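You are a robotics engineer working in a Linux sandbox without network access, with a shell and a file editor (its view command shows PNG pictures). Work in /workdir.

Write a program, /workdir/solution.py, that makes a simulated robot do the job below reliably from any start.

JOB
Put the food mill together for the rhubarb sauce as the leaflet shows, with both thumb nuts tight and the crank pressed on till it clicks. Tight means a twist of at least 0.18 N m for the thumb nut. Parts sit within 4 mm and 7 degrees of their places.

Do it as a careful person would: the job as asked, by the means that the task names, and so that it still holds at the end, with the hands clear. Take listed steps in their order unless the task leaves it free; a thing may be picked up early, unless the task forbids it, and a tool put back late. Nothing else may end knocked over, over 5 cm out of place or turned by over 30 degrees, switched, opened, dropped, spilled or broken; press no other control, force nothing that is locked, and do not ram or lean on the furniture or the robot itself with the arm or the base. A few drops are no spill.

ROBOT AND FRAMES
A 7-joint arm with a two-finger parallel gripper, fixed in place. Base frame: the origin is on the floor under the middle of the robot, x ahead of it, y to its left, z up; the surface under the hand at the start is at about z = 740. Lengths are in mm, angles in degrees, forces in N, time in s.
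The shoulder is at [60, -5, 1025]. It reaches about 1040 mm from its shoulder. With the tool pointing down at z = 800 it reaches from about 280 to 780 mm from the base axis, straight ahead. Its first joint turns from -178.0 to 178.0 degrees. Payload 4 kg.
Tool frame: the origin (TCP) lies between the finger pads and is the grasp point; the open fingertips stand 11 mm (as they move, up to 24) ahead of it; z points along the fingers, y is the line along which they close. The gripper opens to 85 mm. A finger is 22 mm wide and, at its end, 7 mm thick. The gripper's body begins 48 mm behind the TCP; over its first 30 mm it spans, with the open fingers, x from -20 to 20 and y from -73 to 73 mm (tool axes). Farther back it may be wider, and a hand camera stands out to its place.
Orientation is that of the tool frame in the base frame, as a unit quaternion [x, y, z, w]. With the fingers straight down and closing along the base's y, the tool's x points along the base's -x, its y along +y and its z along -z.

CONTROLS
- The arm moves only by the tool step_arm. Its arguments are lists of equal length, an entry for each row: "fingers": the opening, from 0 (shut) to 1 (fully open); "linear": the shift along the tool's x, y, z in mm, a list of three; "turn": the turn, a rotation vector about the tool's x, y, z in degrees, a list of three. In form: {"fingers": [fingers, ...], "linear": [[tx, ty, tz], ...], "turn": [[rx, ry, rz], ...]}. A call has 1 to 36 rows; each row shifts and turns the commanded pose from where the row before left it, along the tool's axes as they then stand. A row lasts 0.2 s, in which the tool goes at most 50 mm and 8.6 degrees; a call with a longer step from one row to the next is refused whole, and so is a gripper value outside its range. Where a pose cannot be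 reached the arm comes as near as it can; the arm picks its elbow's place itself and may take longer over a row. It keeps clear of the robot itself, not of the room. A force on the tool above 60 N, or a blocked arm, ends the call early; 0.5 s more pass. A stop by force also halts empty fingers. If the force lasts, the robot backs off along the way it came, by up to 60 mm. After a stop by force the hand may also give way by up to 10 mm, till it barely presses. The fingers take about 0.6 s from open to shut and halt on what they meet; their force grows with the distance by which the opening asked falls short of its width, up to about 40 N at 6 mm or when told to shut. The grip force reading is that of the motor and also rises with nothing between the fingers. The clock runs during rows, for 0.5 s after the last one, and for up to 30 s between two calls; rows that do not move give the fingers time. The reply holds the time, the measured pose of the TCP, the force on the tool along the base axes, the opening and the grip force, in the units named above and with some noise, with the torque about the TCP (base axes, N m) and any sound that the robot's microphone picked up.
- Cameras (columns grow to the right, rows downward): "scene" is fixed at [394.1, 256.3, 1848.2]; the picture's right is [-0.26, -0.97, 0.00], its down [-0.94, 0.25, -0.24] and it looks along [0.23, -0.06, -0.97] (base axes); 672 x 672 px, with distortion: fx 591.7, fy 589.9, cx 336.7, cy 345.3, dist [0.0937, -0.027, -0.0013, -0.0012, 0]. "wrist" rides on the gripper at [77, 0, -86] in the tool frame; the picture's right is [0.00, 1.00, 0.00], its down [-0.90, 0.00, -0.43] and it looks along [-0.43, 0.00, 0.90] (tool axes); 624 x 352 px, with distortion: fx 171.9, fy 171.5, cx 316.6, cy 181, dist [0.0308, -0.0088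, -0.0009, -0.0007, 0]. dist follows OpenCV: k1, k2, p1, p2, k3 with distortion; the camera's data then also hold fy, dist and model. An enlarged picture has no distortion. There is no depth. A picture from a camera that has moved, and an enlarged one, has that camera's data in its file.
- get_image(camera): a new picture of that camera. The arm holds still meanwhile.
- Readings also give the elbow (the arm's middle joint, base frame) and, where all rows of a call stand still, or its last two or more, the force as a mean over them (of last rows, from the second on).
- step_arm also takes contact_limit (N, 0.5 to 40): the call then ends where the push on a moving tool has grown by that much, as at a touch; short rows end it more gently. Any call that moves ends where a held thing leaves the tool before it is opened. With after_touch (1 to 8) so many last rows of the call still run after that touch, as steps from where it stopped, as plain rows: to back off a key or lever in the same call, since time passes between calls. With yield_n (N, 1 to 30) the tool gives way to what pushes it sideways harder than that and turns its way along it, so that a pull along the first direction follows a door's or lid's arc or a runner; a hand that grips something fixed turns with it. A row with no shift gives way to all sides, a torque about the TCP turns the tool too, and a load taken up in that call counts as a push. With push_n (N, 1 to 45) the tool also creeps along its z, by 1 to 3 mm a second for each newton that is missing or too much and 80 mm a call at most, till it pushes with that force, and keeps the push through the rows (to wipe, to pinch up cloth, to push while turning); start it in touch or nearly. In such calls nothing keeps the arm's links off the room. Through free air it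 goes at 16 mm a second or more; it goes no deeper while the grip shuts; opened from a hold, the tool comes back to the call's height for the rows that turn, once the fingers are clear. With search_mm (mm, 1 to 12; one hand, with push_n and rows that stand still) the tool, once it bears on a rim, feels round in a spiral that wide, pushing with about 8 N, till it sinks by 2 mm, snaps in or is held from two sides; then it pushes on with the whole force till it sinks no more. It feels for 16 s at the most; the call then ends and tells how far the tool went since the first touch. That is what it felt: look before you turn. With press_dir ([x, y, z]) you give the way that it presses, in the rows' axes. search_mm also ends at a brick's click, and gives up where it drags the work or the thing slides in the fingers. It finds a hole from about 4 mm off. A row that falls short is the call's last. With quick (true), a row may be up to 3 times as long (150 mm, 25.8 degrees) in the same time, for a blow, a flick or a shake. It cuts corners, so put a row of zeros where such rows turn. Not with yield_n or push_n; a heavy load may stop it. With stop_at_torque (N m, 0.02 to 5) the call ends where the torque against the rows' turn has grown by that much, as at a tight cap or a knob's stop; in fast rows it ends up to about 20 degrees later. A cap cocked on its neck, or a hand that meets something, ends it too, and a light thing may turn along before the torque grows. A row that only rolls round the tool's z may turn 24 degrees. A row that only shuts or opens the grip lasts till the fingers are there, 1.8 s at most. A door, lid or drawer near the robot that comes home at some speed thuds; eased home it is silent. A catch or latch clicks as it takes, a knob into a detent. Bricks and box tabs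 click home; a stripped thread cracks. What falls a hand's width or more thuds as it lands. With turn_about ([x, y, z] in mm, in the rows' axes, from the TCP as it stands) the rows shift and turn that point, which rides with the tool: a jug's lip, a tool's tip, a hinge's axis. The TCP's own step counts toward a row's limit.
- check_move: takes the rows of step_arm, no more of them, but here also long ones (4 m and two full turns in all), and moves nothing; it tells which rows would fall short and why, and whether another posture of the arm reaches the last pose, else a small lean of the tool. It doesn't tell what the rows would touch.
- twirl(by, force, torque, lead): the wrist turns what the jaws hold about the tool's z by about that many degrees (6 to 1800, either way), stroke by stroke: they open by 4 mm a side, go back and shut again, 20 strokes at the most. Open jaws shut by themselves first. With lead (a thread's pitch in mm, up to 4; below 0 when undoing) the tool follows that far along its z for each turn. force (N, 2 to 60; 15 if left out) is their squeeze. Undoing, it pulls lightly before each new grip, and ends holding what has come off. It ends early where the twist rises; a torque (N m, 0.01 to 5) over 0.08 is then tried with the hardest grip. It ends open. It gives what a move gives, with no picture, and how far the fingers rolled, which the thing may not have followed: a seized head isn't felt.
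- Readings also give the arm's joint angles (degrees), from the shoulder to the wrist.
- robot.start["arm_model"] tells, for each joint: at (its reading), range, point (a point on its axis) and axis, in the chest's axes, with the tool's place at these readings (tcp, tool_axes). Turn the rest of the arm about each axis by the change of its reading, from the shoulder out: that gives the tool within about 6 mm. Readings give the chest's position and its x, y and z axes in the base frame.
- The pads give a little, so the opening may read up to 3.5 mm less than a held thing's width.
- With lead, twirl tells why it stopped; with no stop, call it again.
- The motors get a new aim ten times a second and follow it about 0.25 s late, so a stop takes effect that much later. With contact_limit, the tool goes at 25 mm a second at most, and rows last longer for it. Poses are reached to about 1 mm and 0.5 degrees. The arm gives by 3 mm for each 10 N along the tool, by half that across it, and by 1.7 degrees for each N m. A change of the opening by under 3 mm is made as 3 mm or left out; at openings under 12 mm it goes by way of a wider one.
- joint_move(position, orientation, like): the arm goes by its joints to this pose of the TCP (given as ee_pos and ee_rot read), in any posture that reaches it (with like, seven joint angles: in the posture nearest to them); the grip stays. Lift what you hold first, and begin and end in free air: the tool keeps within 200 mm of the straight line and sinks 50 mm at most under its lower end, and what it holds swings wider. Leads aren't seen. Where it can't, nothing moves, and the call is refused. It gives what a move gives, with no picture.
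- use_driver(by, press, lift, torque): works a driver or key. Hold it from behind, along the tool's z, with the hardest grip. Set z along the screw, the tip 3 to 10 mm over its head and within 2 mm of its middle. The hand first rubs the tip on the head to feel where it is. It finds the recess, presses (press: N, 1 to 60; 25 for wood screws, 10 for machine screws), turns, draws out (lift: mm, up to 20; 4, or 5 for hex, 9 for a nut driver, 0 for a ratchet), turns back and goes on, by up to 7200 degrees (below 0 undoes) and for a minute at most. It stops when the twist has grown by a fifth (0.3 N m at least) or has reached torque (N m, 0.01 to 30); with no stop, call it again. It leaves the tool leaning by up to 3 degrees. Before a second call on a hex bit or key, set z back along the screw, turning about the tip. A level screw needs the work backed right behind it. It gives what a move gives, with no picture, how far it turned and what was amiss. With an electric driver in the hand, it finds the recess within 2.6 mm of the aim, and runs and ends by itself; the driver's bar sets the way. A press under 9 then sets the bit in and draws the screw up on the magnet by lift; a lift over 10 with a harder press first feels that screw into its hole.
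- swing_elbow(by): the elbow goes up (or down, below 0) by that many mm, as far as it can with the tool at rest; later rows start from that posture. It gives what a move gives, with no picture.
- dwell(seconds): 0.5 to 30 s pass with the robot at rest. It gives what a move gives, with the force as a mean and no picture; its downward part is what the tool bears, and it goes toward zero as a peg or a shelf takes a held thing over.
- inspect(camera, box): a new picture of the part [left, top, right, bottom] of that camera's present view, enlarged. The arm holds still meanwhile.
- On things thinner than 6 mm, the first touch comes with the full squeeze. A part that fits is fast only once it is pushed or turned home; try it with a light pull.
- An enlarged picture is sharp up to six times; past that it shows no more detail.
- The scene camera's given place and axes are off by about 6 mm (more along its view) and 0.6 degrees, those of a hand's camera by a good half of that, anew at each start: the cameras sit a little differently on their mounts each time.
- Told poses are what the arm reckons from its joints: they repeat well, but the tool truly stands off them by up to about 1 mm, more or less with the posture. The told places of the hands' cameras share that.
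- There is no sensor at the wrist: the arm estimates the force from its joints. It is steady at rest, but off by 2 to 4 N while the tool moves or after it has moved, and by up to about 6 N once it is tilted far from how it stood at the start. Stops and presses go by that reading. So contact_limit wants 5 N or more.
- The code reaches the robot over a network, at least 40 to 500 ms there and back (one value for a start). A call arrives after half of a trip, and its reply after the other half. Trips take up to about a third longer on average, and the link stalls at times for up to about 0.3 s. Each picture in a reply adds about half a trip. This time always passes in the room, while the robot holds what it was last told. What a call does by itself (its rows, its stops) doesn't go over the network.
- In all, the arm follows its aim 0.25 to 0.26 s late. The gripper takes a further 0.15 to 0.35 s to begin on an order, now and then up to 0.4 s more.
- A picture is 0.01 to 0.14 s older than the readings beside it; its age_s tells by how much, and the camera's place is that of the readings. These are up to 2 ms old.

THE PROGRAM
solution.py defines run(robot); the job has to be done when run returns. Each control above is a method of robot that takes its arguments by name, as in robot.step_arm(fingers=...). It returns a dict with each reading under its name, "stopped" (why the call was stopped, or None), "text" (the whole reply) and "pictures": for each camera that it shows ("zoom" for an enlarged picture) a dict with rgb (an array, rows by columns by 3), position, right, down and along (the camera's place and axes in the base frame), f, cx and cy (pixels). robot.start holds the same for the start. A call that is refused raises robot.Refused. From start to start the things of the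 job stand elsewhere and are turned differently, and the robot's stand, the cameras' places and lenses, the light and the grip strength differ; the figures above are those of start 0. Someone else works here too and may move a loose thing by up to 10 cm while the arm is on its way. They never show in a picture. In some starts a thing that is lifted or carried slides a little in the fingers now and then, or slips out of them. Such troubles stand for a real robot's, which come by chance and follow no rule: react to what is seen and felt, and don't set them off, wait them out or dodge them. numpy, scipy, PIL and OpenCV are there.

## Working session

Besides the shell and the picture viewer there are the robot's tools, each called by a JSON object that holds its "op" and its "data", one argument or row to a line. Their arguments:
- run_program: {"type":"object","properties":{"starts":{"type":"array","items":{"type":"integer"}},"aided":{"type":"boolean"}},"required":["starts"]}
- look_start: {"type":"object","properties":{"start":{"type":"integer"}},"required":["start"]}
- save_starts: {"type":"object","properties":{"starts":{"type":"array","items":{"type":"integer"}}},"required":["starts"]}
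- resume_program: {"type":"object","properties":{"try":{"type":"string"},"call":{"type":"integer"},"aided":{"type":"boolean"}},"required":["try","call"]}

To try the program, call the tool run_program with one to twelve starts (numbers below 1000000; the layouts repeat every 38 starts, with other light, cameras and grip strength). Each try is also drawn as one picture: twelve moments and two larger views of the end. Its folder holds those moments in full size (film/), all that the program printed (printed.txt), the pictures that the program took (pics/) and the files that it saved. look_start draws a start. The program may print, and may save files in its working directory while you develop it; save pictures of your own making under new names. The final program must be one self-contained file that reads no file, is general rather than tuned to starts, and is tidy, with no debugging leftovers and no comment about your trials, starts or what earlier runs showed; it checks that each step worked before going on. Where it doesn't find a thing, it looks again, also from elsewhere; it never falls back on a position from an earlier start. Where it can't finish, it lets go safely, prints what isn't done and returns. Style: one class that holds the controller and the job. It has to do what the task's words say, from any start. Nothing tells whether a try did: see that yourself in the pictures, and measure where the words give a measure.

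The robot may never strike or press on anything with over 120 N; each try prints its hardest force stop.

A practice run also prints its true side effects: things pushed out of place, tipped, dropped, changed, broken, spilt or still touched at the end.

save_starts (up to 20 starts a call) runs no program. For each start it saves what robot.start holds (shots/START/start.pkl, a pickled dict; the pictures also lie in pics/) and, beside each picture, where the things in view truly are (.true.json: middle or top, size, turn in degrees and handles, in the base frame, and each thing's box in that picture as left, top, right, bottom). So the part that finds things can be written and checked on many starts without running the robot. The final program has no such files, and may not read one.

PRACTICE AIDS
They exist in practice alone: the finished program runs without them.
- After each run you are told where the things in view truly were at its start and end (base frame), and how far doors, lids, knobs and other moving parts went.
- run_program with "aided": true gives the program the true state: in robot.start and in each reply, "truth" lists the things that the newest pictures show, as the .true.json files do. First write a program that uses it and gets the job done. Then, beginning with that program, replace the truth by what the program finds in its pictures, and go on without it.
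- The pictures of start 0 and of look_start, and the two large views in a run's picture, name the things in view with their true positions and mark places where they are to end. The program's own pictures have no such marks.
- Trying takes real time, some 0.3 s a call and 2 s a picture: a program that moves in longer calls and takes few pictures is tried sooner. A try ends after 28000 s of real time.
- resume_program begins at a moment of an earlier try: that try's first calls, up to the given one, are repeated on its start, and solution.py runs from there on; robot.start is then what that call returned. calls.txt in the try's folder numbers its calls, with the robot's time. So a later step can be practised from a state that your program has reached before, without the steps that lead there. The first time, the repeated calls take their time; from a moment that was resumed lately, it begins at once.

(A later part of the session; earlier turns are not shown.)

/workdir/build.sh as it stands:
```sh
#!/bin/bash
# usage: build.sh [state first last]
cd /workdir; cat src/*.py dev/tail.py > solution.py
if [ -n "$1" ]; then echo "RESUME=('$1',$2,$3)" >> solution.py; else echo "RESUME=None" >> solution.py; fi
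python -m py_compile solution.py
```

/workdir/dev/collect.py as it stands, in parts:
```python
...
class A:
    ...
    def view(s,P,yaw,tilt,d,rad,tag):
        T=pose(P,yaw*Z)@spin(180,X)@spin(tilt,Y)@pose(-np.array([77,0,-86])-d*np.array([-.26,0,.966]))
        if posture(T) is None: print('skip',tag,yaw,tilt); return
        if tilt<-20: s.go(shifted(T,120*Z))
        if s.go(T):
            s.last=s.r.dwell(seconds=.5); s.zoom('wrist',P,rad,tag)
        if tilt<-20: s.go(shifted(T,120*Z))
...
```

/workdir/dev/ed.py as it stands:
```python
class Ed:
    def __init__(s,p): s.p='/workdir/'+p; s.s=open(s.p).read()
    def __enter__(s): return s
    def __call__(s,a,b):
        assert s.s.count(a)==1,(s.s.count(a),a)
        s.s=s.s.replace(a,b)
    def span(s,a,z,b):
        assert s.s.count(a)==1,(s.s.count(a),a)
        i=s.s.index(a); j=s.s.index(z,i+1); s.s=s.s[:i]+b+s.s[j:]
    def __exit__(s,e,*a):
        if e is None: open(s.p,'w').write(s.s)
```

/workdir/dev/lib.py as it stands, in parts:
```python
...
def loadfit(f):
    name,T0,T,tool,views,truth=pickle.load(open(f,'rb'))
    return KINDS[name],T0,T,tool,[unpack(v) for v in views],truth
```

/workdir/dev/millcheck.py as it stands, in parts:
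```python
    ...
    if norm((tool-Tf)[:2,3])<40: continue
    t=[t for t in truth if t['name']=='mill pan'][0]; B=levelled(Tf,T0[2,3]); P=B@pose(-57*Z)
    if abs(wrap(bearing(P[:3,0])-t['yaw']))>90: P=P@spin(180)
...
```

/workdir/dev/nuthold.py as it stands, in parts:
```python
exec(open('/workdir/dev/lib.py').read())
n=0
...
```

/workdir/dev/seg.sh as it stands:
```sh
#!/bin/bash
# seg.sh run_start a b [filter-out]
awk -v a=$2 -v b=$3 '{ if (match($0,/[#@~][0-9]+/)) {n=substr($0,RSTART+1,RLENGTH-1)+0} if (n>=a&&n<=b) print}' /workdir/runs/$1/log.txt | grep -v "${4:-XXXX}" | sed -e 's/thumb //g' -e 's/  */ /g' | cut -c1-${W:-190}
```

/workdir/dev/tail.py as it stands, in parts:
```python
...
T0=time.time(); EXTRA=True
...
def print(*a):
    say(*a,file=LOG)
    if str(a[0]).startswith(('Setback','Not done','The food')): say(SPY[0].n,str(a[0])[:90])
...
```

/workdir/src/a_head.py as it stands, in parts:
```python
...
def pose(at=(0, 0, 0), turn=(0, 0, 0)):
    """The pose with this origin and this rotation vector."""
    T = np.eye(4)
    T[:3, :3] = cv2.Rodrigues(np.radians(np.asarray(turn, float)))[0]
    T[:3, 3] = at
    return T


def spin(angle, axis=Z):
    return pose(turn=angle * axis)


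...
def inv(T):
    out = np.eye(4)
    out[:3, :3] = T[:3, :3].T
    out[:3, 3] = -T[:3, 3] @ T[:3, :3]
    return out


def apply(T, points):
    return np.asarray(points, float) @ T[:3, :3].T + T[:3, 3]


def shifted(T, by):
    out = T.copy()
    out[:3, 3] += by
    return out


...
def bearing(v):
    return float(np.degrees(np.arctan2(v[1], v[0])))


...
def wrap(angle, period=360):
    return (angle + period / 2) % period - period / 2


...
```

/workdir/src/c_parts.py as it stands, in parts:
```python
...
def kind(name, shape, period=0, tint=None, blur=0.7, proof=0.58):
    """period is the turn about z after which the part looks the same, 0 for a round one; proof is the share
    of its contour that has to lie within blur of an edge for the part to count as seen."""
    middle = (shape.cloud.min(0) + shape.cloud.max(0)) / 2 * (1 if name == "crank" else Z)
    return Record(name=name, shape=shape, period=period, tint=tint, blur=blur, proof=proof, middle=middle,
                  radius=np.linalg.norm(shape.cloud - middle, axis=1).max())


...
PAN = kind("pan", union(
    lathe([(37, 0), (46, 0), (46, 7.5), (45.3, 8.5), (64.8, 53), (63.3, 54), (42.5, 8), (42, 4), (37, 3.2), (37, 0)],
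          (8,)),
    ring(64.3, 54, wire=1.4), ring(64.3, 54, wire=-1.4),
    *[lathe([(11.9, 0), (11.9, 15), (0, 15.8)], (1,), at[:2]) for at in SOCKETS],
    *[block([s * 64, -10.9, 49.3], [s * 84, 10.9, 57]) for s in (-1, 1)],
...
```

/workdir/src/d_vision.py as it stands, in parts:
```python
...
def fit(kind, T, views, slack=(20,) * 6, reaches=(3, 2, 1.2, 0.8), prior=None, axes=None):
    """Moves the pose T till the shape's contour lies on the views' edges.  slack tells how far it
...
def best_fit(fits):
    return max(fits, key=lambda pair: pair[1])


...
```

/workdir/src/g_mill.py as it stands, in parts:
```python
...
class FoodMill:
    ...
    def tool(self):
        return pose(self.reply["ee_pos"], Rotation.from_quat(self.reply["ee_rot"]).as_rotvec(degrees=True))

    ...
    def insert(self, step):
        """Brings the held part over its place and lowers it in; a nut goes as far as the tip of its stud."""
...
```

```bash
cd /workdir && python - <<'EOF'
import sys; sys.path.insert(0,'/workdir/dev')
from ed import Ed
with Ed('src/g_mill.py') as e:
    e('''        fits = [fit(kind, T, [view], slack, (3, 2, 1.2, 0.8, 0.5), part.T, pads) for T in starts]
        T, share = max(fits, key=lambda pair: pair[1] + 0.02 * (pair is fits[0]))
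''','''        fits = [fit(kind, T, [view], slack, reaches, part.T, pads) for T in starts]
        T, share = favouring_first(fits, 0.02)
        if kind is PAN:
            fits = [fit(kind, T @ spin(yaw), [view], (1, *slack[1:]), reaches, axes=pads) for yaw in (-7, -3.5, 3.5, 7)]
            T, share = favouring_first([(T, share), *fits], 0.1)
''')
    e('''kind.radius < 20
        view.doubt = 0.01
''','''kind.radius < 20
        view.doubt, reaches = 0.01, (3, 2, 1.2, 0.8, 0.5)
''')
with Ed('src/d_vision.py') as e:
    e('''def distinct(''','''def favouring_first(fits, margin):
    return max(fits, key=lambda pair: pair[1] + margin * (pair is fits[0]))


def distinct(''')
EOF
cat > dev/panhold.py <<'EOF'
exec(open('/workdir/dev/lib.py').read())
rows=[]
for j in sorted(glob.glob('/workdir/runs/02[5-8]*/v/*_hold_pan0.jpg')):
    f=j.replace('_pan0.jpg','.pkl'); kind,T0,Tf,tool,views,truth=loadfit(f)
    t=[t for t in truth if t['name'].endswith('mill pan')]
    if not t or kind is not PAN: continue
    t=t[0]; pads=tool@pose(14*Z); slack=(0.1,1,2,4,6,3); R=(3,2,1.2,.8,.5)
    starts=[shifted(pads@spin(sw,Y)@inv(pads)@T0,-sl*Z) for sl in range(0,17,4) for sw in (0,-8,8)]
    T,share=favouring_first([fit(kind,T,views,slack,R,T0,pads) for T in starts],.02)
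    T2,s2=best_fit(fit(kind,T@spin(y),views,(1,*slack[1:]),R,axes=pads) for y in (-7,-3.5,3.5,7))
    if s2>share+.03: print(f[14:],f"{share:.2f} {wrap(bearing(T[:3,0])-t['yaw']):.1f} -> {s2:.2f} {wrap(bearing(T2[:3,0])-t['yaw']):.1f}",(apply(T2,kind.middle+9*Y)-t['centre']).round(1),flush=True)
EOF
python dev/panhold.py
```

```text
025_start80/v/0253_hold.pkl 0.63 -0.1 -> 0.67 -0.9 [ 0.3 -0.5 -0.9]
025_start85/v/0269_hold.pkl 0.34 -0.4 -> 0.38 -1.6 [-3.1 -0.4  9.9]
025_start85/v/0275_hold.pkl 0.24 -4.6 -> 0.30 -8.6 [-6.1  0.7 12.9]
025_start87/v/0256_hold.pkl 0.64 0.4 -> 0.69 2.0 [ 0.6  0.1 -1.9]
026_start90/v/0250_hold.pkl 0.69 0.9 -> 0.77 -0.9 [-0.5  0.2  0.2]
027_start24/v/0260_hold.pkl 0.50 4.0 -> 0.70 0.3 [ 0.6  1.  -1.7]
027_start25/v/0252_hold.pkl 0.70 0.6 -> 0.74 -0.6 [0.4 0.2 0.4]
027_start25/v/0263_hold.pkl 0.68 0.0 -> 0.71 -0.7 [-1.8 -0.7 -1.6]
028_start27/v/0265_hold.pkl 0.68 -0.2 -> 0.71 -1.0 [ 0.2  1.6 -1.2]
028_start59/v/0256_hold.pkl 0.51 -3.8 -> 0.65 0.9 [ 0.3 -2.6 -0.4]
028_start60/v/0284_hold.pkl 0.70 -0.3 -> 0.73 -0.5 [ 1.3  1.1 -2.3]
028_start63/v/0244_hold.pkl 0.70 -0.5 -> 0.75 -1.2 [ 0.1 -0.5 -0.3]
028_start64/v/0252_hold.pkl 0.63 -0.1 -> 0.69 0.8 [ 0.4 -0.5  1.3]
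028_start64/v/0258_hold.pkl 0.63 0.3 -> 0.73 1.3 [ 0.3  0.8 -1.3]
```

```bash
cd /workdir && sed -i 's/favouring_first(\[(T, share), \*fits\], 0.1)/favouring_first([(T, share), *fits], 0.11)/' src/g_mill.py && ./build.sh && awk 'length>120{print FILENAME": "FNR": "$0}' src/*.py; rm -rf runs/00[1-9]_* runs/01[0-8]_*
```

```text
(no output)
```

{"op": "run_program", "data": {
  "starts": [59,65,96,97,98,99,100,101,102,103,115,116],
  "aided": true
}}

```text
start 59: the program ran to its end; ended at 1403 s after 833 calls; force stops 0; side effects: none; picture: runs/029_start59/film.png
truly, at the start (base frame, mm): mill stand middle [622.0, 286.0, 755.0], turned 175.0 degrees; mill leg middle [447.0, 476.0, 790.0], turned 94.0 degrees; mill leg middle [497.0, 479.0, 790.0], turned 94.0 degrees; mill leg middle [547.0, 482.0, 790.0], turned 94.0 degrees; sauce bowl middle [442.0, 627.0, 771.0], turned -164.0 degrees; mill pan middle [604.0, 669.0, 784.0], turned -180.0 degrees; sieve disc middle [604.0, 109.0, 759.0], turned 153.0 degrees; mill paddle middle [478.0, 89.0, 793.0], turned -91.0 degrees; mill spring middle [596.0, -106.0, 759.0], turned -70.0 degrees; mill bridge middle [681.0, 14.0, 759.0], turned -91.0 degrees; thumb nut middle [494.0, -28.0, 756.0], turned -89.0 degrees; thumb nut middle [445.0, 20.0, 756.0], turned 34.0 degrees; mill crank middle [612.0, -37.0, 760.0], turned 119.0 degrees; mill parts board middle [561.0, 17.0, 750.0], turned -91.0 degrees
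truly, at the end (base frame, mm): mill stand middle [622.0, 286.0, 755.0], turned 176.0 degrees; mill leg middle [565.0, 329.0, 795.0], turned -110.0 degrees; mill leg middle [620.0, 217.0, 795.0], turned 4.0 degrees; sauce bowl middle [622.0, 286.0, 775.0], turned 97.0 degrees; mill pan middle [616.0, 302.0, 864.0], turned 55.0 degrees; sieve disc middle [624.0, 297.0, 844.0], turned 89.0 degrees; mill paddle middle [624.0, 302.0, 881.0], turned -97.0 degrees; mill spring middle [624.0, 302.0, 874.0], turned -136.0 degrees; mill bridge middle [624.0, 301.0, 890.0], turned -125.0 degrees; thumb nut middle [587.0, 95.0, 756.0], turned 112.0 degrees; thumb nut middle [449.0, 595.0, 756.0], turned 23.0 degrees; mill crank middle [610.0, -38.0, 760.0], turned 119.0 degrees
485 Setback: the thumb nut slid in the fingers on its way
537 Setback: the thumb nut did not go in
566 Setback: the thumb nut did not go in
660 Setback: the mill is not to be seen on its stand
745 Setback: the mill is not to be seen on its stand
830 Setback: the mill is not to be seen on its stand
833 Not done: thumb nut, thumb nut, crank

start 65: the program ran to its end; ended at 1604 s after 952 calls; force stops 0; side effects: none; picture: runs/029_start65/film.png
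truly, at the start (base frame, mm): mill stand middle [724.0, 243.0, 755.0], turned 3.0 degrees; mill leg middle [520.0, 434.0, 790.0], turned 84.0 degrees; mill leg middle [570.0, 429.0, 790.0], turned 84.0 degrees; mill leg middle [619.0, 424.0, 790.0], turned 84.0 degrees; sauce bowl middle [539.0, 587.0, 771.0], turned 4.0 degrees; mill pan middle [743.0, 642.0, 784.0], turned 94.0 degrees; sieve disc middle [680.0, 65.0, 759.0], turned 90.0 degrees; mill paddle middle [490.0, 133.0, 792.0], turned -62.0 degrees; mill spring middle [813.0, -170.0, 751.0], turned 157.0 degrees; mill bridge middle [770.0, -5.0, 759.0], turned -90.0 degrees; thumb nut middle [547.0, -166.0, 748.0], turned -86.0 degrees; thumb nut middle [488.0, -85.0, 751.0], turned 168.0 degrees; mill crank middle [690.0, -35.0, 760.0], turned -157.0 degrees; mill pan board middle [639.0, 523.0, 751.0], turned -96.0 degrees
truly, at the end (base frame, mm): mill stand middle [724.0, 243.0, 755.0], turned 3.0 degrees; mill leg middle [720.0, 314.0, 794.0], turned 136.0 degrees; mill leg middle [666.0, 205.0, 794.0], turned -155.0 degrees; sauce bowl middle [724.0, 243.0, 775.0], turned -98.0 degrees; mill pan middle [723.0, 252.0, 861.0], turned 3.0 degrees; sieve disc middle [722.0, 244.0, 840.0], turned -165.0 degrees; mill paddle middle [723.0, 244.0, 878.0], turned -171.0 degrees; mill spring middle [724.0, 244.0, 871.0], turned 142.0 degrees; mill bridge middle [723.0, 244.0, 886.0], turned 4.0 degrees; thumb nut middle [797.0, 248.0, 897.0], turned 79.0 degrees; thumb nut middle [650.0, 240.0, 897.0], turned -31.0 degrees; mill crank middle [747.0, 245.0, 927.0], turned 4.0 degrees
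402 Setback: the spring is no longer where it was
952 The food mill is put together.

start 96: the program ran to its end; ended at 1645 s after 993 calls; force stops 0; side effects: none; picture: runs/029_start96/film.png
truly, at the start (base frame, mm): mill stand middle [720.0, 87.0, 755.0], turned -82.0 degrees; mill leg middle [529.0, 247.0, 790.0], turned 91.0 degrees; mill leg middle [579.0, 248.0, 790.0], turned 91.0 degrees; mill leg middle [629.0, 250.0, 790.0], turned 91.0 degrees; sauce bowl middle [522.0, 403.0, 771.0], turned -102.0 degrees; mill pan middle [766.0, 444.0, 784.0], turned -54.0 degrees; sieve disc middle [692.0, -122.0, 759.0], turned -29.0 degrees; mill paddle middle [583.0, -106.0, 793.0], turned -90.0 degrees; mill spring middle [693.0, -230.0, 759.0], turned 160.0 degrees; mill bridge middle [788.0, -176.0, 759.0], turned -90.0 degrees; thumb nut middle [556.0, -32.0, 749.0], turned -157.0 degrees; thumb nut middle [620.0, -225.0, 756.0], turned -149.0 degrees; mill crank middle [679.0, -312.0, 755.0], turned -115.0 degrees; mill parts board middle [668.0, -176.0, 750.0], turned -90.0 degrees
truly, at the end (base frame, mm): mill stand middle [720.0, 87.0, 755.0], turned -82.0 degrees; mill leg middle [694.0, 22.0, 794.0], turned -23.0 degrees; mill leg middle [677.0, 142.0, 794.0], turned -14.0 degrees; sauce bowl middle [720.0, 87.0, 775.0], turned 132.0 degrees; mill pan middle [715.0, 94.0, 861.0], turned 38.0 degrees; sieve disc middle [719.0, 86.0, 840.0], turned -126.0 degrees; mill paddle middle [720.0, 87.0, 878.0], turned 53.0 degrees; mill spring middle [720.0, 87.0, 871.0], turned -106.0 degrees; mill bridge middle [719.0, 87.0, 886.0], turned 38.0 degrees; thumb nut middle [778.0, 133.0, 897.0], turned 114.0 degrees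; thumb nut middle [662.0, 42.0, 897.0], turned -162.0 degrees; mill crank middle [738.0, 102.0, 927.0], turned 39.0 degrees
497 Setback: the thumb nut did not go in
522 Setback: the thumb nut slid in the fingers on its way
726 Setback: the thumb nut did not go in
753 Setback: the thumb nut slid in the fingers on its way
993 The food mill is put together.

start 97: the program ran to its end; ended at 1536 s after 838 calls; force stops 0; side effects: none; picture: runs/029_start97/film.png
truly, at the start (base frame, mm): mill stand middle [622.0, 286.0, 755.0], turned 175.0 degrees; mill leg middle [447.0, 476.0, 790.0], turned 94.0 degrees; mill leg middle [497.0, 479.0, 790.0], turned 94.0 degrees; mill leg middle [547.0, 483.0, 790.0], turned 94.0 degrees; sauce bowl middle [442.0, 627.0, 771.0], turned -164.0 degrees; mill pan middle [604.0, 670.0, 784.0], turned -180.0 degrees; sieve disc middle [604.0, 109.0, 759.0], turned 153.0 degrees; mill paddle middle [478.0, 89.0, 793.0], turned -91.0 degrees; mill spring middle [596.0, -106.0, 759.0], turned -70.0 degrees; mill bridge middle [681.0, 14.0, 759.0], turned -91.0 degrees; thumb nut middle [494.0, -28.0, 756.0], turned -89.0 degrees; thumb nut middle [445.0, 20.0, 756.0], turned 34.0 degrees; mill crank middle [612.0, -37.0, 760.0], turned 119.0 degrees; mill parts board middle [561.0, 17.0, 750.0], turned -91.0 degrees; food mill leaflet middle [843.0, 241.0, 873.0], turned -91.0 degrees; mill pan board middle [550.0, 583.0, 751.0], turned -86.0 degrees
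truly, at the end (base frame, mm): mill stand middle [622.0, 286.0, 755.0], turned 175.0 degrees; mill leg middle [617.0, 216.0, 794.0], turned 14.0 degrees; mill leg middle [564.0, 325.0, 794.0], turned -108.0 degrees; sauce bowl middle [622.0, 287.0, 775.0], turned 101.0 degrees; mill pan middle [622.0, 277.0, 861.0], turned 175.0 degrees; sieve disc middle [623.0, 284.0, 840.0], turned 71.0 degrees; mill paddle middle [623.0, 284.0, 877.0], turned 171.0 degrees; mill spring middle [622.0, 283.0, 871.0], turned -157.0 degrees; mill bridge middle [622.0, 285.0, 886.0], turned 175.0 degrees; thumb nut middle [696.0, 280.0, 897.0], turned -9.0 degrees; thumb nut middle [549.0, 292.0, 897.0], turned 94.0 degrees; mill crank middle [645.0, 281.0, 928.0], turned -6.0 degrees
838 The food mill is put together.

start 98: the program ran to its end; ended at 1646 s after 912 calls; force stops 0; side effects: none; picture: runs/029_start98/film.png
truly, at the start (base frame, mm): mill stand middle [613.0, 250.0, 755.0], turned -165.0 degrees; mill leg middle [490.0, 410.0, 790.0], turned 90.0 degrees; mill leg middle [540.0, 410.0, 790.0], turned 90.0 degrees; mill leg middle [590.0, 410.0, 790.0], turned 90.0 degrees; sauce bowl middle [485.0, 616.0, 771.0], turned -36.0 degrees; mill pan middle [688.0, 632.0, 784.0], turned -41.0 degrees; sieve disc middle [583.0, 43.0, 759.0], turned 23.0 degrees; mill paddle middle [437.0, 49.0, 793.0], turned -9.0 degrees; mill spring middle [584.0, -65.0, 759.0], turned -152.0 degrees; mill bridge middle [710.0, -36.0, 759.0], turned -90.0 degrees; thumb nut middle [561.0, -136.0, 756.0], turned 118.0 degrees; thumb nut middle [501.0, -58.0, 755.0], turned -129.0 degrees; mill crank middle [628.0, -135.0, 760.0], turned 156.0 degrees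; mill parts board middle [590.0, -36.0, 750.0], turned -90.0 degrees
truly, at the end (base frame, mm): mill stand middle [613.0, 250.0, 755.0], turned -165.0 degrees; mill leg middle [545.0, 267.0, 794.0], turned -10.0 degrees; mill leg middle [631.0, 183.0, 794.0], turned -13.0 degrees; mill leg middle [662.0, 300.0, 794.0], turned 14.0 degrees; sauce bowl middle [614.0, 250.0, 775.0], turned -142.0 degrees; mill pan middle [619.0, 256.0, 861.0], turned -45.0 degrees; sieve disc middle [611.0, 250.0, 840.0], turned 68.0 degrees; mill paddle middle [612.0, 250.0, 878.0], turned 127.0 degrees; mill spring middle [611.0, 250.0, 871.0], turned -127.0 degrees; mill bridge middle [612.0, 250.0, 886.0], turned 136.0 degrees; thumb nut middle [665.0, 198.0, 897.0], turned 134.0 degrees; thumb nut middle [560.0, 302.0, 897.0], turned -90.0 degrees; mill crank middle [629.0, 233.0, 927.0], turned -44.0 degrees
244 Setback: stopped in row 5: the held thing left the tool; the commanded pose is now the mea
640 Setback: stopped in row 5: the held thing left the tool; the commanded pose is now the mea
912 The food mill is put together.

start 99: the program ran to its end; ended at 994 s after 682 calls; force stops 0; side effects: mill nut1 on the floor; picture: runs/029_start99/film.png
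truly, at the start (base frame, mm): mill stand middle [666.0, 156.0, 755.0], turned -83.0 degrees; mill leg middle [540.0, 310.0, 790.0], turned 90.0 degrees; mill leg middle [590.0, 310.0, 790.0], turned 90.0 degrees; mill leg middle [640.0, 310.0, 790.0], turned 90.0 degrees; sauce bowl middle [561.0, 532.0, 771.0], turned 175.0 degrees; mill pan middle [750.0, 488.0, 784.0], turned -120.0 degrees; sieve disc middle [522.0, -243.0, 759.0], turned 174.0 degrees; mill paddle middle [571.0, -13.0, 793.0], turned -174.0 degrees; mill spring middle [600.0, -144.0, 759.0], turned 112.0 degrees; mill bridge middle [782.0, -132.0, 759.0], turned -89.0 degrees; thumb nut middle [510.0, -108.0, 755.0], turned -74.0 degrees; thumb nut middle [716.0, -263.0, 756.0], turned 75.0 degrees; mill crank middle [728.0, -62.0, 760.0], turned -59.0 degrees; mill parts board middle [662.0, -134.0, 750.0], turned -89.0 degrees
truly, at the end (base frame, mm): mill stand middle [666.0, 156.0, 755.0], turned -83.0 degrees; mill leg middle [624.0, 212.0, 794.0], turned -153.0 degrees; mill leg middle [639.0, 91.0, 794.0], turned -20.0 degrees; sauce bowl middle [666.0, 156.0, 775.0], turned 69.0 degrees; mill pan middle [664.0, 148.0, 861.0], turned 157.0 degrees; sieve disc middle [665.0, 156.0, 840.0], turned 78.0 degrees; mill paddle middle [665.0, 157.0, 877.0], turned 154.0 degrees; mill bridge middle [666.0, 156.0, 886.0], turned 157.0 degrees; thumb nut middle [623.0, 397.0, 755.0], turned -88.0 degrees; mill crank middle [728.0, -62.0, 760.0], turned -59.0 degrees
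513 Setback: the thumb nut does not sit in its place
549 Setback: the thumb nut did not go in
567 Setback: the thumb nut did not go in
603 Setback: the thumb nut slid in the fingers as it was lifted
645 Setback: the thumb nut did not go in
659 Setback: stopped in row 10: the held thing left the tool; the commanded pose is now the me
682 Not done: thumb nut, thumb nut, crank

start 100: the program ran to its end; ended at 835 s after 764 calls; force stops 0; side effects: none; picture: runs/029_start100/film.png
truly, at the start (base frame, mm): mill stand middle [545.0, 200.0, 755.0], turned 112.0 degrees; mill leg middle [509.0, 365.0, 790.0], turned 89.0 degrees; mill leg middle [559.0, 364.0, 790.0], turned 89.0 degrees; mill leg middle [609.0, 363.0, 790.0], turned 89.0 degrees; sauce bowl middle [513.0, 564.0, 771.0], turned 2.0 degrees; mill pan middle [692.0, 604.0, 783.0], turned -77.0 degrees; sieve disc middle [643.0, -60.0, 759.0], turned 15.0 degrees; mill paddle middle [482.0, -16.0, 793.0], turned 179.0 degrees; mill spring middle [567.0, -18.0, 759.0], turned 167.0 degrees; mill bridge middle [728.0, -92.0, 759.0], turned -92.0 degrees; thumb nut middle [629.0, -177.0, 756.0], turned 97.0 degrees; thumb nut middle [560.0, -176.0, 756.0], turned 88.0 degrees; mill crank middle [542.0, -240.0, 756.0], turned 173.0 degrees; mill pan board middle [621.0, 463.0, 751.0], turned -91.0 degrees
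truly, at the end (base frame, mm): mill stand middle [545.0, 200.0, 755.0], turned 112.0 degrees; mill leg middle [555.0, 270.0, 794.0], turned 6.0 degrees; mill leg middle [480.0, 174.0, 794.0], turned 1.0 degrees; mill leg middle [600.0, 156.0, 794.0], turned -15.0 degrees; sauce bowl middle [545.0, 200.0, 775.0], turned -174.0 degrees; mill pan middle [692.0, 604.0, 783.0], turned -77.0 degrees; sieve disc middle [643.0, -60.0, 759.0], turned 15.0 degrees; mill paddle middle [482.0, -16.0, 793.0], turned 179.0 degrees; mill spring middle [567.0, -18.0, 759.0], turned 167.0 degrees; mill bridge middle [728.0, -92.0, 759.0], turned -92.0 degrees; thumb nut middle [629.0, -177.0, 756.0], turned 97.0 degrees; thumb nut middle [560.0, -176.0, 756.0], turned 88.0 degrees; mill crank middle [542.0, -240.0, 756.0], turned 173.0 degrees
315 Setback: the pan is nowhere to be seen
404 Setback: the pan is nowhere to be seen
493 Setback: the pan is nowhere to be seen
582 Setback: the pan is nowhere to be seen
671 Setback: the pan is nowhere to be seen
760 Setback: the pan is nowhere to be seen
764 Not done: pan, sieve disc, paddle, spring, bridge, thumb nut, thumb nut, crank

start 101: the program ran to its end; ended at 1520 s after 876 calls; force stops 0; side effects: none; picture: runs/029_start101/film.png
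truly, at the start (base frame, mm): mill stand middle [481.0, 257.0, 755.0], turned 95.0 degrees; mill leg middle [389.0, 471.0, 790.0], turned 94.0 degrees; mill leg middle [439.0, 475.0, 790.0], turned 94.0 degrees; mill leg middle [489.0, 479.0, 790.0], turned 94.0 degrees; sauce bowl middle [343.0, 640.0, 771.0], turned 147.0 degrees; mill pan middle [556.0, 624.0, 784.0], turned -86.0 degrees; sieve disc middle [495.0, 53.0, 759.0], turned -145.0 degrees; mill paddle middle [369.0, 35.0, 794.0], turned -34.0 degrees; mill spring middle [583.0, -75.0, 759.0], turned -136.0 degrees; mill bridge middle [611.0, 8.0, 759.0], turned -84.0 degrees; thumb nut middle [552.0, -128.0, 756.0], turned -149.0 degrees; thumb nut middle [420.0, -110.0, 755.0], turned 122.0 degrees; mill crank middle [419.0, -56.0, 760.0], turned -3.0 degrees; mill parts board middle [492.0, -6.0, 750.0], turned -84.0 degrees
truly, at the end (base frame, mm): mill stand middle [481.0, 257.0, 755.0], turned 95.0 degrees; mill leg middle [412.0, 251.0, 794.0], turned 27.0 degrees; mill leg middle [511.0, 320.0, 794.0], turned 22.0 degrees; sauce bowl middle [481.0, 257.0, 775.0], turned -14.0 degrees; mill pan middle [473.0, 256.0, 861.0], turned 95.0 degrees; sieve disc middle [481.0, 258.0, 840.0], turned 141.0 degrees; mill paddle middle [481.0, 257.0, 877.0], turned 89.0 degrees; mill spring middle [481.0, 256.0, 871.0], turned 140.0 degrees; mill bridge middle [482.0, 256.0, 886.0], turned -85.0 degrees; thumb nut middle [475.0, 331.0, 897.0], turned -163.0 degrees; thumb nut middle [487.0, 183.0, 897.0], turned 179.0 degrees; mill crank middle [479.0, 279.0, 928.0], turned 95.0 degrees
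625 Setback: stopped in row 15: the held thing left the tool; the commanded pose is now the me
822 Setback: the hand cannot reach there
876 The food mill is put together.

start 102: the program ran to its end; ended at 1401 s after 828 calls; force stops 0; side effects: none; picture: runs/029_start102/film.png
truly, at the start (base frame, mm): mill stand middle [628.0, 203.0, 755.0], turned -77.0 degrees; mill leg middle [421.0, 394.0, 790.0], turned 88.0 degrees; mill leg middle [471.0, 393.0, 790.0], turned 88.0 degrees; mill leg middle [521.0, 391.0, 790.0], turned 88.0 degrees; sauce bowl middle [400.0, 538.0, 771.0], turned -146.0 degrees; mill pan middle [638.0, 606.0, 784.0], turned 23.0 degrees; sieve disc middle [603.0, -12.0, 759.0], turned 2.0 degrees; mill paddle middle [438.0, 34.0, 793.0], turned -174.0 degrees; mill spring middle [618.0, -173.0, 759.0], turned -131.0 degrees; mill bridge middle [682.0, -56.0, 759.0], turned -85.0 degrees; thumb nut middle [691.0, -170.0, 756.0], turned 118.0 degrees; thumb nut middle [437.0, -182.0, 756.0], turned 140.0 degrees; mill crank middle [518.0, -38.0, 760.0], turned 75.0 degrees; mill parts board middle [562.0, -66.0, 750.0], turned -85.0 degrees
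truly, at the end (base frame, mm): mill stand middle [628.0, 203.0, 755.0], turned -77.0 degrees; mill leg middle [609.0, 136.0, 794.0], turned 7.0 degrees; mill leg middle [580.0, 254.0, 794.0], turned -144.0 degrees; sauce bowl middle [628.0, 203.0, 775.0], turned 138.0 degrees; mill pan middle [622.0, 209.0, 861.0], turned 43.0 degrees; sieve disc middle [628.0, 202.0, 840.0], turned 136.0 degrees; mill paddle middle [629.0, 202.0, 878.0], turned -139.0 degrees; mill spring middle [630.0, 203.0, 871.0], turned 0.0 degrees; mill bridge middle [628.0, 203.0, 886.0], turned -137.0 degrees; thumb nut middle [574.0, 152.0, 897.0], turned 92.0 degrees; thumb nut middle [682.0, 254.0, 897.0], turned 96.0 degrees; mill crank middle [645.0, 217.0, 928.0], turned 42.0 degrees
828 The food mill is put together.

start 103: the program ran to its end; ended at 1739 s after 961 calls; force stops 0; side effects: none; picture: runs/029_start103/film.png
truly, at the start (base frame, mm): mill stand middle [724.0, 244.0, 755.0], turned 3.0 degrees; mill leg middle [520.0, 435.0, 790.0], turned 84.0 degrees; mill leg middle [570.0, 430.0, 790.0], turned 84.0 degrees; mill leg middle [619.0, 425.0, 790.0], turned 84.0 degrees; sauce bowl middle [539.0, 587.0, 771.0], turned 4.0 degrees; mill pan middle [743.0, 642.0, 784.0], turned 95.0 degrees; sieve disc middle [680.0, 65.0, 759.0], turned 90.0 degrees; mill paddle middle [490.0, 133.0, 792.0], turned -62.0 degrees; mill spring middle [813.0, -170.0, 751.0], turned 157.0 degrees; mill bridge middle [770.0, -5.0, 759.0], turned -90.0 degrees; thumb nut middle [547.0, -166.0, 748.0], turned -85.0 degrees; thumb nut middle [488.0, -85.0, 751.0], turned 168.0 degrees; mill crank middle [690.0, -34.0, 760.0], turned -157.0 degrees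; mill parts board middle [650.0, -5.0, 750.0], turned -90.0 degrees
truly, at the end (base frame, mm): mill stand middle [724.0, 244.0, 755.0], turned 3.0 degrees; mill leg middle [720.0, 314.0, 794.0], turned -67.0 degrees; mill leg middle [666.0, 205.0, 794.0], turned -180.0 degrees; sauce bowl middle [724.0, 244.0, 775.0], turned -101.0 degrees; mill pan middle [724.0, 253.0, 861.0], turned 3.0 degrees; sieve disc middle [724.0, 245.0, 840.0], turned 106.0 degrees; mill paddle middle [725.0, 245.0, 878.0], turned -176.0 degrees; mill spring middle [726.0, 245.0, 871.0], turned 143.0 degrees; mill bridge middle [725.0, 245.0, 886.0], turned 3.0 degrees; thumb nut middle [798.0, 248.0, 897.0], turned 82.0 degrees; thumb nut middle [650.0, 240.0, 897.0], turned -46.0 degrees; mill crank middle [748.0, 246.0, 928.0], turned 4.0 degrees
681 Setback: the thumb nut is no longer where it was
961 The food mill is put together.

start 115: the program ran to its end; ended at 1510 s after 855 calls; force stops 0; side effects: none; picture: runs/029_start115/film.png
truly, at the start (base frame, mm): mill stand middle [624.0, 215.0, 755.0], turned 95.0 degrees; mill leg middle [544.0, 389.0, 790.0], turned 95.0 degrees; mill leg middle [594.0, 393.0, 790.0], turned 95.0 degrees; mill leg middle [644.0, 398.0, 790.0], turned 95.0 degrees; sauce bowl middle [524.0, 546.0, 771.0], turned 170.0 degrees; mill pan middle [713.0, 589.0, 784.0], turned 11.0 degrees; sieve disc middle [681.0, -218.0, 758.0], turned -178.0 degrees; mill paddle middle [515.0, 61.0, 793.0], turned 0.0 degrees; mill spring middle [569.0, -201.0, 759.0], turned -95.0 degrees; mill bridge middle [770.0, -70.0, 759.0], turned -90.0 degrees; thumb nut middle [610.0, -193.0, 756.0], turned -108.0 degrees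; thumb nut middle [585.0, -141.0, 756.0], turned -119.0 degrees; mill crank middle [484.0, -101.0, 756.0], turned 89.0 degrees
truly, at the end (base frame, mm): mill stand middle [624.0, 215.0, 755.0], turned 95.0 degrees; mill leg middle [653.0, 279.0, 794.0], turned -4.0 degrees; mill leg middle [554.0, 208.0, 794.0], turned 28.0 degrees; sauce bowl middle [622.0, 213.0, 775.0], turned 76.0 degrees; mill pan middle [616.0, 214.0, 861.0], turned 95.0 degrees; sieve disc middle [625.0, 214.0, 840.0], turned 96.0 degrees; mill paddle middle [626.0, 215.0, 877.0], turned 91.0 degrees; mill spring middle [626.0, 215.0, 871.0], turned 171.0 degrees; mill bridge middle [625.0, 214.0, 886.0], turned -85.0 degrees; thumb nut middle [631.0, 141.0, 897.0], turned -118.0 degrees; thumb nut middle [617.0, 289.0, 897.0], turned -130.0 degrees; mill crank middle [624.0, 237.0, 928.0], turned 96.0 degrees
712 Setback: the thumb nut is not down on the bridge
855 The food mill is put together.

start 116: the program ran to its end; ended at 1741 s after 922 calls; force stops 0; side effects: none; picture: runs/029_start116/film.png
truly, at the start (base frame, mm): mill stand middle [692.0, 153.0, 755.0], turned -166.0 degrees; mill leg middle [543.0, 373.0, 790.0], turned 86.0 degrees; mill leg middle [592.0, 370.0, 790.0], turned 86.0 degrees; mill leg middle [642.0, 367.0, 790.0], turned 86.0 degrees; sauce bowl middle [531.0, 518.0, 771.0], turned -89.0 degrees; mill pan middle [709.0, 544.0, 784.0], turned -157.0 degrees; sieve disc middle [680.0, -50.0, 759.0], turned 90.0 degrees; mill paddle middle [531.0, -23.0, 793.0], turned -13.0 degrees; mill spring middle [467.0, -125.0, 749.0], turned -99.0 degrees; mill bridge middle [770.0, -120.0, 759.0], turned -90.0 degrees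; thumb nut middle [538.0, -268.0, 748.0], turned 121.0 degrees; thumb nut middle [562.0, -189.0, 756.0], turned -13.0 degrees; mill crank middle [672.0, -231.0, 760.0], turned -107.0 degrees; mill parts board middle [650.0, -120.0, 750.0], turned -90.0 degrees
truly, at the end (base frame, mm): mill stand middle [692.0, 153.0, 755.0], turned -166.0 degrees; mill leg middle [625.0, 172.0, 794.0], turned -5.0 degrees; mill leg middle [710.0, 85.0, 794.0], turned -26.0 degrees; mill leg middle [742.0, 202.0, 794.0], turned 88.0 degrees; sauce bowl middle [693.0, 154.0, 775.0], turned -148.0 degrees; mill pan middle [694.0, 145.0, 861.0], turned -166.0 degrees; sieve disc middle [692.0, 152.0, 840.0], turned 11.0 degrees; mill paddle middle [692.0, 153.0, 877.0], turned 16.0 degrees; mill spring middle [692.0, 152.0, 871.0], turned 10.0 degrees; mill bridge middle [692.0, 154.0, 886.0], turned 14.0 degrees; thumb nut middle [764.0, 171.0, 897.0], turned -107.0 degrees; thumb nut middle [621.0, 134.0, 897.0], turned 5.0 degrees; mill crank middle [713.0, 159.0, 928.0], turned 15.0 degrees
665 Setback: the thumb nut slid in the fingers on its way
922 The food mill is put together.
```

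```bash
cd /workdir && cat > dev/s.sh <<'EOF'
#!/bin/bash
W=200 /workdir/dev/seg.sh $1 $2 $3 "swing${4:+\\|$4}" | sed -e 's/q\[[^]]*\]//' -e 's/ t[0-9]* p/ p/' -e 's/ g[0-9.]* */ /' -e 's/moved \[[^]]*\] //' -e 's/share //' -e 's/stopped in row \([0-9]*\): the force.*/STOP\1/' -e 's/in hand vs plan/ih/' | cut -c1-${W:-130}
EOF
chmod +x dev/s.sh; dev/s.sh 029_start99 465 570 "set_fingers\|insert\|rise"
```

```text
@465 pre nut 0.87 at [ 715.5 -263.6 755.5] tilt 0.0 yaw -40.0 err [-0.5 -0.6 -0.5] ttilt 0 tyaw 75
@467 hold nut 0.89 at [ 715.4 -263. 787.9] tilt 0.0 yaw -40.0 err [-0.6 0. -0.1] ttilt 0 tyaw 74
 ih [ 0.07 0.03 0.2 -0.13 0.13 -0.06] pitch 5 bite 6 lean 5
@476 mill bridge 0.81 at [665.9 156.2 885.5] tilt 0.0 yaw -22.4 err [-0.1 0.2 -0.5] ttilt 0 tyaw 157
@477 hold nut 0.84 at [597.5 185. 925.3] tilt 0.3 yaw -82.3 err [-0.5 0. -0.7] ttilt 0 tyaw 31
 ih [ 0.07 0.03 0.09 -0.12 0.13 -0.06] pitch 5 bite 6 lean 5
 #480 catch_stud p[596.9,184.2,927.2] F[1.2,2.2,0.2] w23.5 
 #481 catch_stud p[596.7,184.4,927.0] F[-0.7,0.9,3.1] w23.5 
 #482 catch_stud p[596.9,184.2,926.1] F[0.5,-0.2,2.6] w23.5 
 #483 catch_stud p[597.1,184.4,926.1] F[0.9,0.9,-0.9] w23.5 
 #484 catch_stud p[596.6,183.6,925.1] F[1.6,1.6,0.7] w23.5 
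 #485 catch_stud p[596.9,183.7,925.5] F[-0.4,1.8,3.6] w23.5 
 #486 catch_stud p[596.9,184.5,925.6] F[-3.0,1.3,3.8] w23.5 
 #487 catch_stud p[595.6,184.3,925.5] F[-1.3,0.5,3.5] w23.5 
@488 hold nut 0.80 at [597.2 184.5 904.8] tilt 0.1 yaw -82.5 err [-1.8 -0.5 -1.2] ttilt 6 tyaw 29
 ih [ 0.07 0.03 0.43 -0.12 0.15 -0.04] pitch 5 bite 6 lean 5
@489 aside pan 0.77 at [663.5 154.8 859.2] tilt 0.0 yaw 160.3 err [ 0.4 0.3 -1.8] ttilt 0 tyaw 160
 #490 twist p[597.0,185.0,925.2] F[-0.2,0.7,4.2] w23.5 
 #492 twist p[595.6,183.0,923.7] F[0.2,0.7,0.8] w36.8 
 ~496 truth new nut [601.0, 179.0, 900.0] -34.0 39
@499 measure nut 0.49 at [600.4 184. 909.1] tilt 12.3 yaw -82.9 err [-0.6 5. 9.1] ttilt 39 tyaw -34
@499 measure nut 0.90 at [600.3 179.4 900.3] tilt 39.7 yaw 4.6 err [-0.7 0.4 0.3] ttilt 39 tyaw -34
@507 measure bridge 0.83 at [665.7 156.4 885.1] tilt 0.0 yaw -22.3 err [-0.3 0.4 -0.9] ttilt 0 tyaw 158
@507 measure paddle 0.92 at [665. 155.6 877.4] tilt 0.0 yaw -24.7 err [-0. -0.4 0.4] ttilt 0 tyaw 155
@513 measure nut 0.41 at [597.9 184.1 899. ] tilt 15.4 yaw -6.3 err [-3.1 5.1 -1. ] ttilt 39 tyaw -34
@513 measure nut 0.90 at [599.7 179.5 901.2] tilt 39.7 yaw 10.4 err [-1.3 0.5 1.2] ttilt 39 tyaw -34
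Setback: the nut does not sit in its place
== begin 9 nut call 514 rt 871 cpu 60
@522 measure bridge 0.88 at [665.8 156.4 885.1] tilt 0.0 yaw -22.3 err [-0.2 0.4 -0.9] ttilt 0 tyaw 158
@522 measure paddle 0.94 at [665.2 155.6 877.4] tilt 0.0 yaw -24.6 err [ 0.2 -0.4 0.4] ttilt 0 tyaw 155
@529 measure nut 0.89 at [ 509.4 -107.9 755.4] tilt 0.8 yaw 0.3 err [-0.6 0.1 -0.6] ttilt 0 tyaw -74
 #534 reach_for p[509.5,-107.6,779.7] F[0.3,-0.1,2.3] w36.8 cont=9
 #537 reach_for p[509.4,-107.8,779.8] F[2.3,0.9,0.7] w38.5 cont=9
@538 pre nut 0.90 at [ 509.3 -107.8 755.4] tilt 0.0 yaw -89.7 err [-0.7 0.2 -0.6] ttilt 0 tyaw -74
@540 hold nut 0.92 at [ 509.1 -107.8 787.9] tilt 0.0 yaw -97.0 err [ 0.1 0.2 -0.1] ttilt 0 tyaw -74
 ih [-0.07 -0.03 -0.28 0.11 -0.01 0.08] pitch 0 bite 2 lean 0
@546 mill bridge 0.90 at [665.9 156. 885. ] tilt 0.0 yaw -22.1 err [-0.1 0. -1. ] ttilt 0 tyaw 158
@547 hold nut 0.87 at [597.4 184.4 924.1] tilt 0.2 yaw 22.6 err [ 0.4 -0.6 -0.9] ttilt 0 tyaw 46
 ih [-0.07 -0.03 0.95 0.11 0.03 0.08] pitch 0 bite 2 lean 0
Setback: the nut did not o in
== begin 9 nut call 550 rt 930 cpu 65
@560 measure bridge 0.87 at [665.7 156.4 885.1] tilt 0.0 yaw -22.3 err [-0.3 0.4 -0.9] ttilt 0 tyaw 158
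@560 measure paddle 0.92 at [665.1 155.5 877.4] tilt 0.0 yaw -24.6 err [-0.9 -0.5 0.4] ttilt 0 tyaw 155
@564 mill bridge 0.83 at [665.6 156.4 885.1] tilt 0.0 yaw -22.2 err [-0.4 0.4 -0.9] ttilt 0 tyaw 158
@565 hold nut 0.88 at [597.4 184.4 926. ] tilt 0.3 yaw -82.3 err [-0.6 -0.6 0. ] ttilt 0 tyaw -59
 ih [-0.07 -0.03 0.25 0.11 0.03 0.08] pitch 0 bite 2 lean 0
Setback: the nut did not o in
== begin 9 nut call 568 rt 964 cpu 66
```

```bash
cd /workdir && dev/s.sh 029_start59 500 578 "set_fingers\|insert\|rise"; grep -h aside runs/029*/log.txt | awk '{print $5,$(NF-12),$(NF-11),$(NF-10),$(NF-9),$(NF-8)}' | sed 's/.*\(0\.[0-9][0-9]\).*moved/\1/' | tr '\n' ';' | cut -c1-1200
```

```text
@500 measure nut 0.85 at [445.3 20.3 755.7] tilt 0.6 yaw -6.7 err [ 0.3 0.3 -0.3] ttilt 0 tyaw 34
 #506 reach_for p[445.6,16.9,775.7] F[-0.3,-0.2,-0.5] w37.3 cont=9
 #509 reach_for p[445.1,17.4,775.6] F[-1.2,0.3,-0.6] w38.3 cont=9
 #512 reach_for p[446.0,17.0,775.4] F[-0.8,0.2,1.1] w38.1 cont=9
@513 pre nut 0.83 at [445.6 20.3 755.7] tilt 0.0 yaw 3.3 err [ 0.6 0.3 -0.3] ttilt 0 tyaw 34
@515 hold nut 0.78 at [445.3 20.2 789.4] tilt 0.0 yaw 10.2 err [0.3 1.2 1.4] ttilt 0 tyaw 33
 ih [ 0.29 0.02 -0.66 -0.09 -0.11 0.29] pitch 10 bite 6 lean 10
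@525 mill bridge 0.67 at [623.5 287. 886. ] tilt 0.0 yaw 56.4 err [0.5 0. 0. ] ttilt 0 tyaw -124
@526 hold nut 0.80 at [663.9 348.7 926. ] tilt 0.1 yaw -18.7 err [-0.1 0.7 1. ] ttilt 0 tyaw 4
 ih [ 0.29 0.03 -0.94 -0.09 -0.1 0.3 ] pitch 10 bite 6 lean 10
 #529 catch_stud p[664.8,345.3,927.2] F[-1.0,1.3,-0.8] w23.5 
 #530 catch_stud p[664.4,346.1,925.6] F[-1.6,1.0,0.5] w23.5 
 #531 catch_stud p[664.8,345.5,924.9] F[-1.3,1.3,-0.7] w23.5 
 #532 catch_stud p[664.6,345.4,924.9] F[-1.2,0.3,0.4] w23.5 
 #533 catch_stud p[664.2,345.6,923.2] F[-2.7,1.1,-1.0] w23.5 
 #534 catch_stud p[664.2,345.7,923.2] F[-2.0,0.6,-0.2] w23.5 
 #535 catch_stud p[664.5,345.8,923.1] F[-2.2,0.7,2.6] w23.5 
 #536 catch_stud p[663.5,345.7,922.8] F[-1.3,0.8,2.8] w23.5 
@537 hold nut 0.78 at [664.3 348.4 905.9] tilt 0.2 yaw -18.6 err [0.3 1.4 2.9] ttilt 0 tyaw 4
 ih [ 0.29 0.03 -0.94 -0.09 -0.1 0.3 ] pitch 10 bite 6 lean 10
Setback: the nut did not o in
== begin 9 nut call 538 rt 1069 cpu 76
@548 measure bridge 0.70 at [622.6 286. 885.6] tilt 0.0 yaw 55.3 err [ 0.6 -0. -0.4] ttilt 0 tyaw -125
@548 measure paddle 0.92 at [622.9 286.8 877.5] tilt 0.0 yaw 56.4 err [-0.1 -0.2 0.5] ttilt 0 tyaw -124
@552 mill bridge 0.67 at [621.3 285.5 885. ] tilt 0.0 yaw 55.4 err [-0.7 -0.5 -1. ] ttilt 0 tyaw -125
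@553 hold nut 0.61 at [665.3 346.7 926.6] tilt 0.2 yaw -49.6 err [1.3 0.7 1.6] ttilt 4 tyaw -27
 ih [ 0.29 0.02 -2.07 -0.09 -0.11 0.3 ] pitch 10 bite 6 lean 10
 #556 catch_stud p[662.3,344.8,925.7] F[0.0,-0.4,0.4] w23.5 
 #557 catch_stud p[662.5,344.0,924.6] F[-0.6,0.5,0.1] w24.0 
 #558 catch_stud p[662.0,344.6,923.9] F[-1.5,0.9,-0.4] w24.0 
 #559 catch_stud p[662.3,344.5,923.1] F[-1.5,0.3,-0.3] w24.0 
 #560 catch_stud p[662.1,344.4,922.5] F[-1.7,-0.9,0.0] w24.0 
 #561 catch_stud p[662.0,344.1,921.7] F[-2.1,-2.2,-0.8] w24.0 
 #562 catch_stud p[662.1,343.3,920.8] F[-2.3,-1.4,-1.3] w24.0 
 #563 catch_stud p[662.5,343.4,919.8] F[-1.9,-0.7,-1.2] w24.0 
 #564 catch_stud p[662.3,343.5,918.8] F[-2.4,0.0,-0.2] w23.5 
 #565 catch_stud p[662.3,343.6,918.5] F[-1.6,1.0,-1.4] w23.5 
 #566 catch_stud p[662.1,343.7,917.3] F[-1.6,1.5,-1.8] w23.5 
Setback: the nut did not o in
== begin 9 nut call 567 rt 1150 cpu 78
 ~573 truth new mill pan [616.0, 302.0, 864.0] 55.0 6
 ~573 truth new sieve disc [624.0, 297.0, 844.0] 89.0 6
 ~573 truth new mill paddle [624.0, 302.0, 881.0] -97.0 6
 ~573 truth new mill spring [624.0, 302.0, 874.0] -136.0 6
 ~573 truth new mill bridge [624.0, 301.0, 890.0] -125.0 6
@573 hold nut 0.82 at [448.9 596.2 795. ] tilt 0.1 yaw -0.1 err [-0.1 1.2 1. ] ttilt 4 tyaw 22
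 ih [ 0.29 0.02 -2.09 -0.09 -0.12 0.3 ] pitch 10 bite 6 lean 10
 #574 set_down p[448.8,593.3,779.0] F[0.2,1.0,-0.5] w23.5 cont=7
 #575 set_down p[449.1,593.4,775.4] F[-1.0,-1.1,3.4] w23.5 cont=7
0.70 [1.4 0.8];0.66 [1.3 0.8];0.72 [1.2 0.6] err;0.71 [0.5 0.2];0.77 [2. 0.];0.71 [0.5 0.5];0.69 [1.3 0.2];0.80 [1. 0.2];0.82 [1.2 0.8] err;0.76 [3.1 1.7] err;0.79 [1.1 0.9] err;0.78 [2. 0.6];0.63 [0.8 1.1] err;0.78 [0.8 0. ];0.78 [1.8 0.9] err;0.81 [0.4 0.5] err;0.73 [1.3 0.3];0.65 [1.2 0.7];0.77 [3.2 2.6] err;
```

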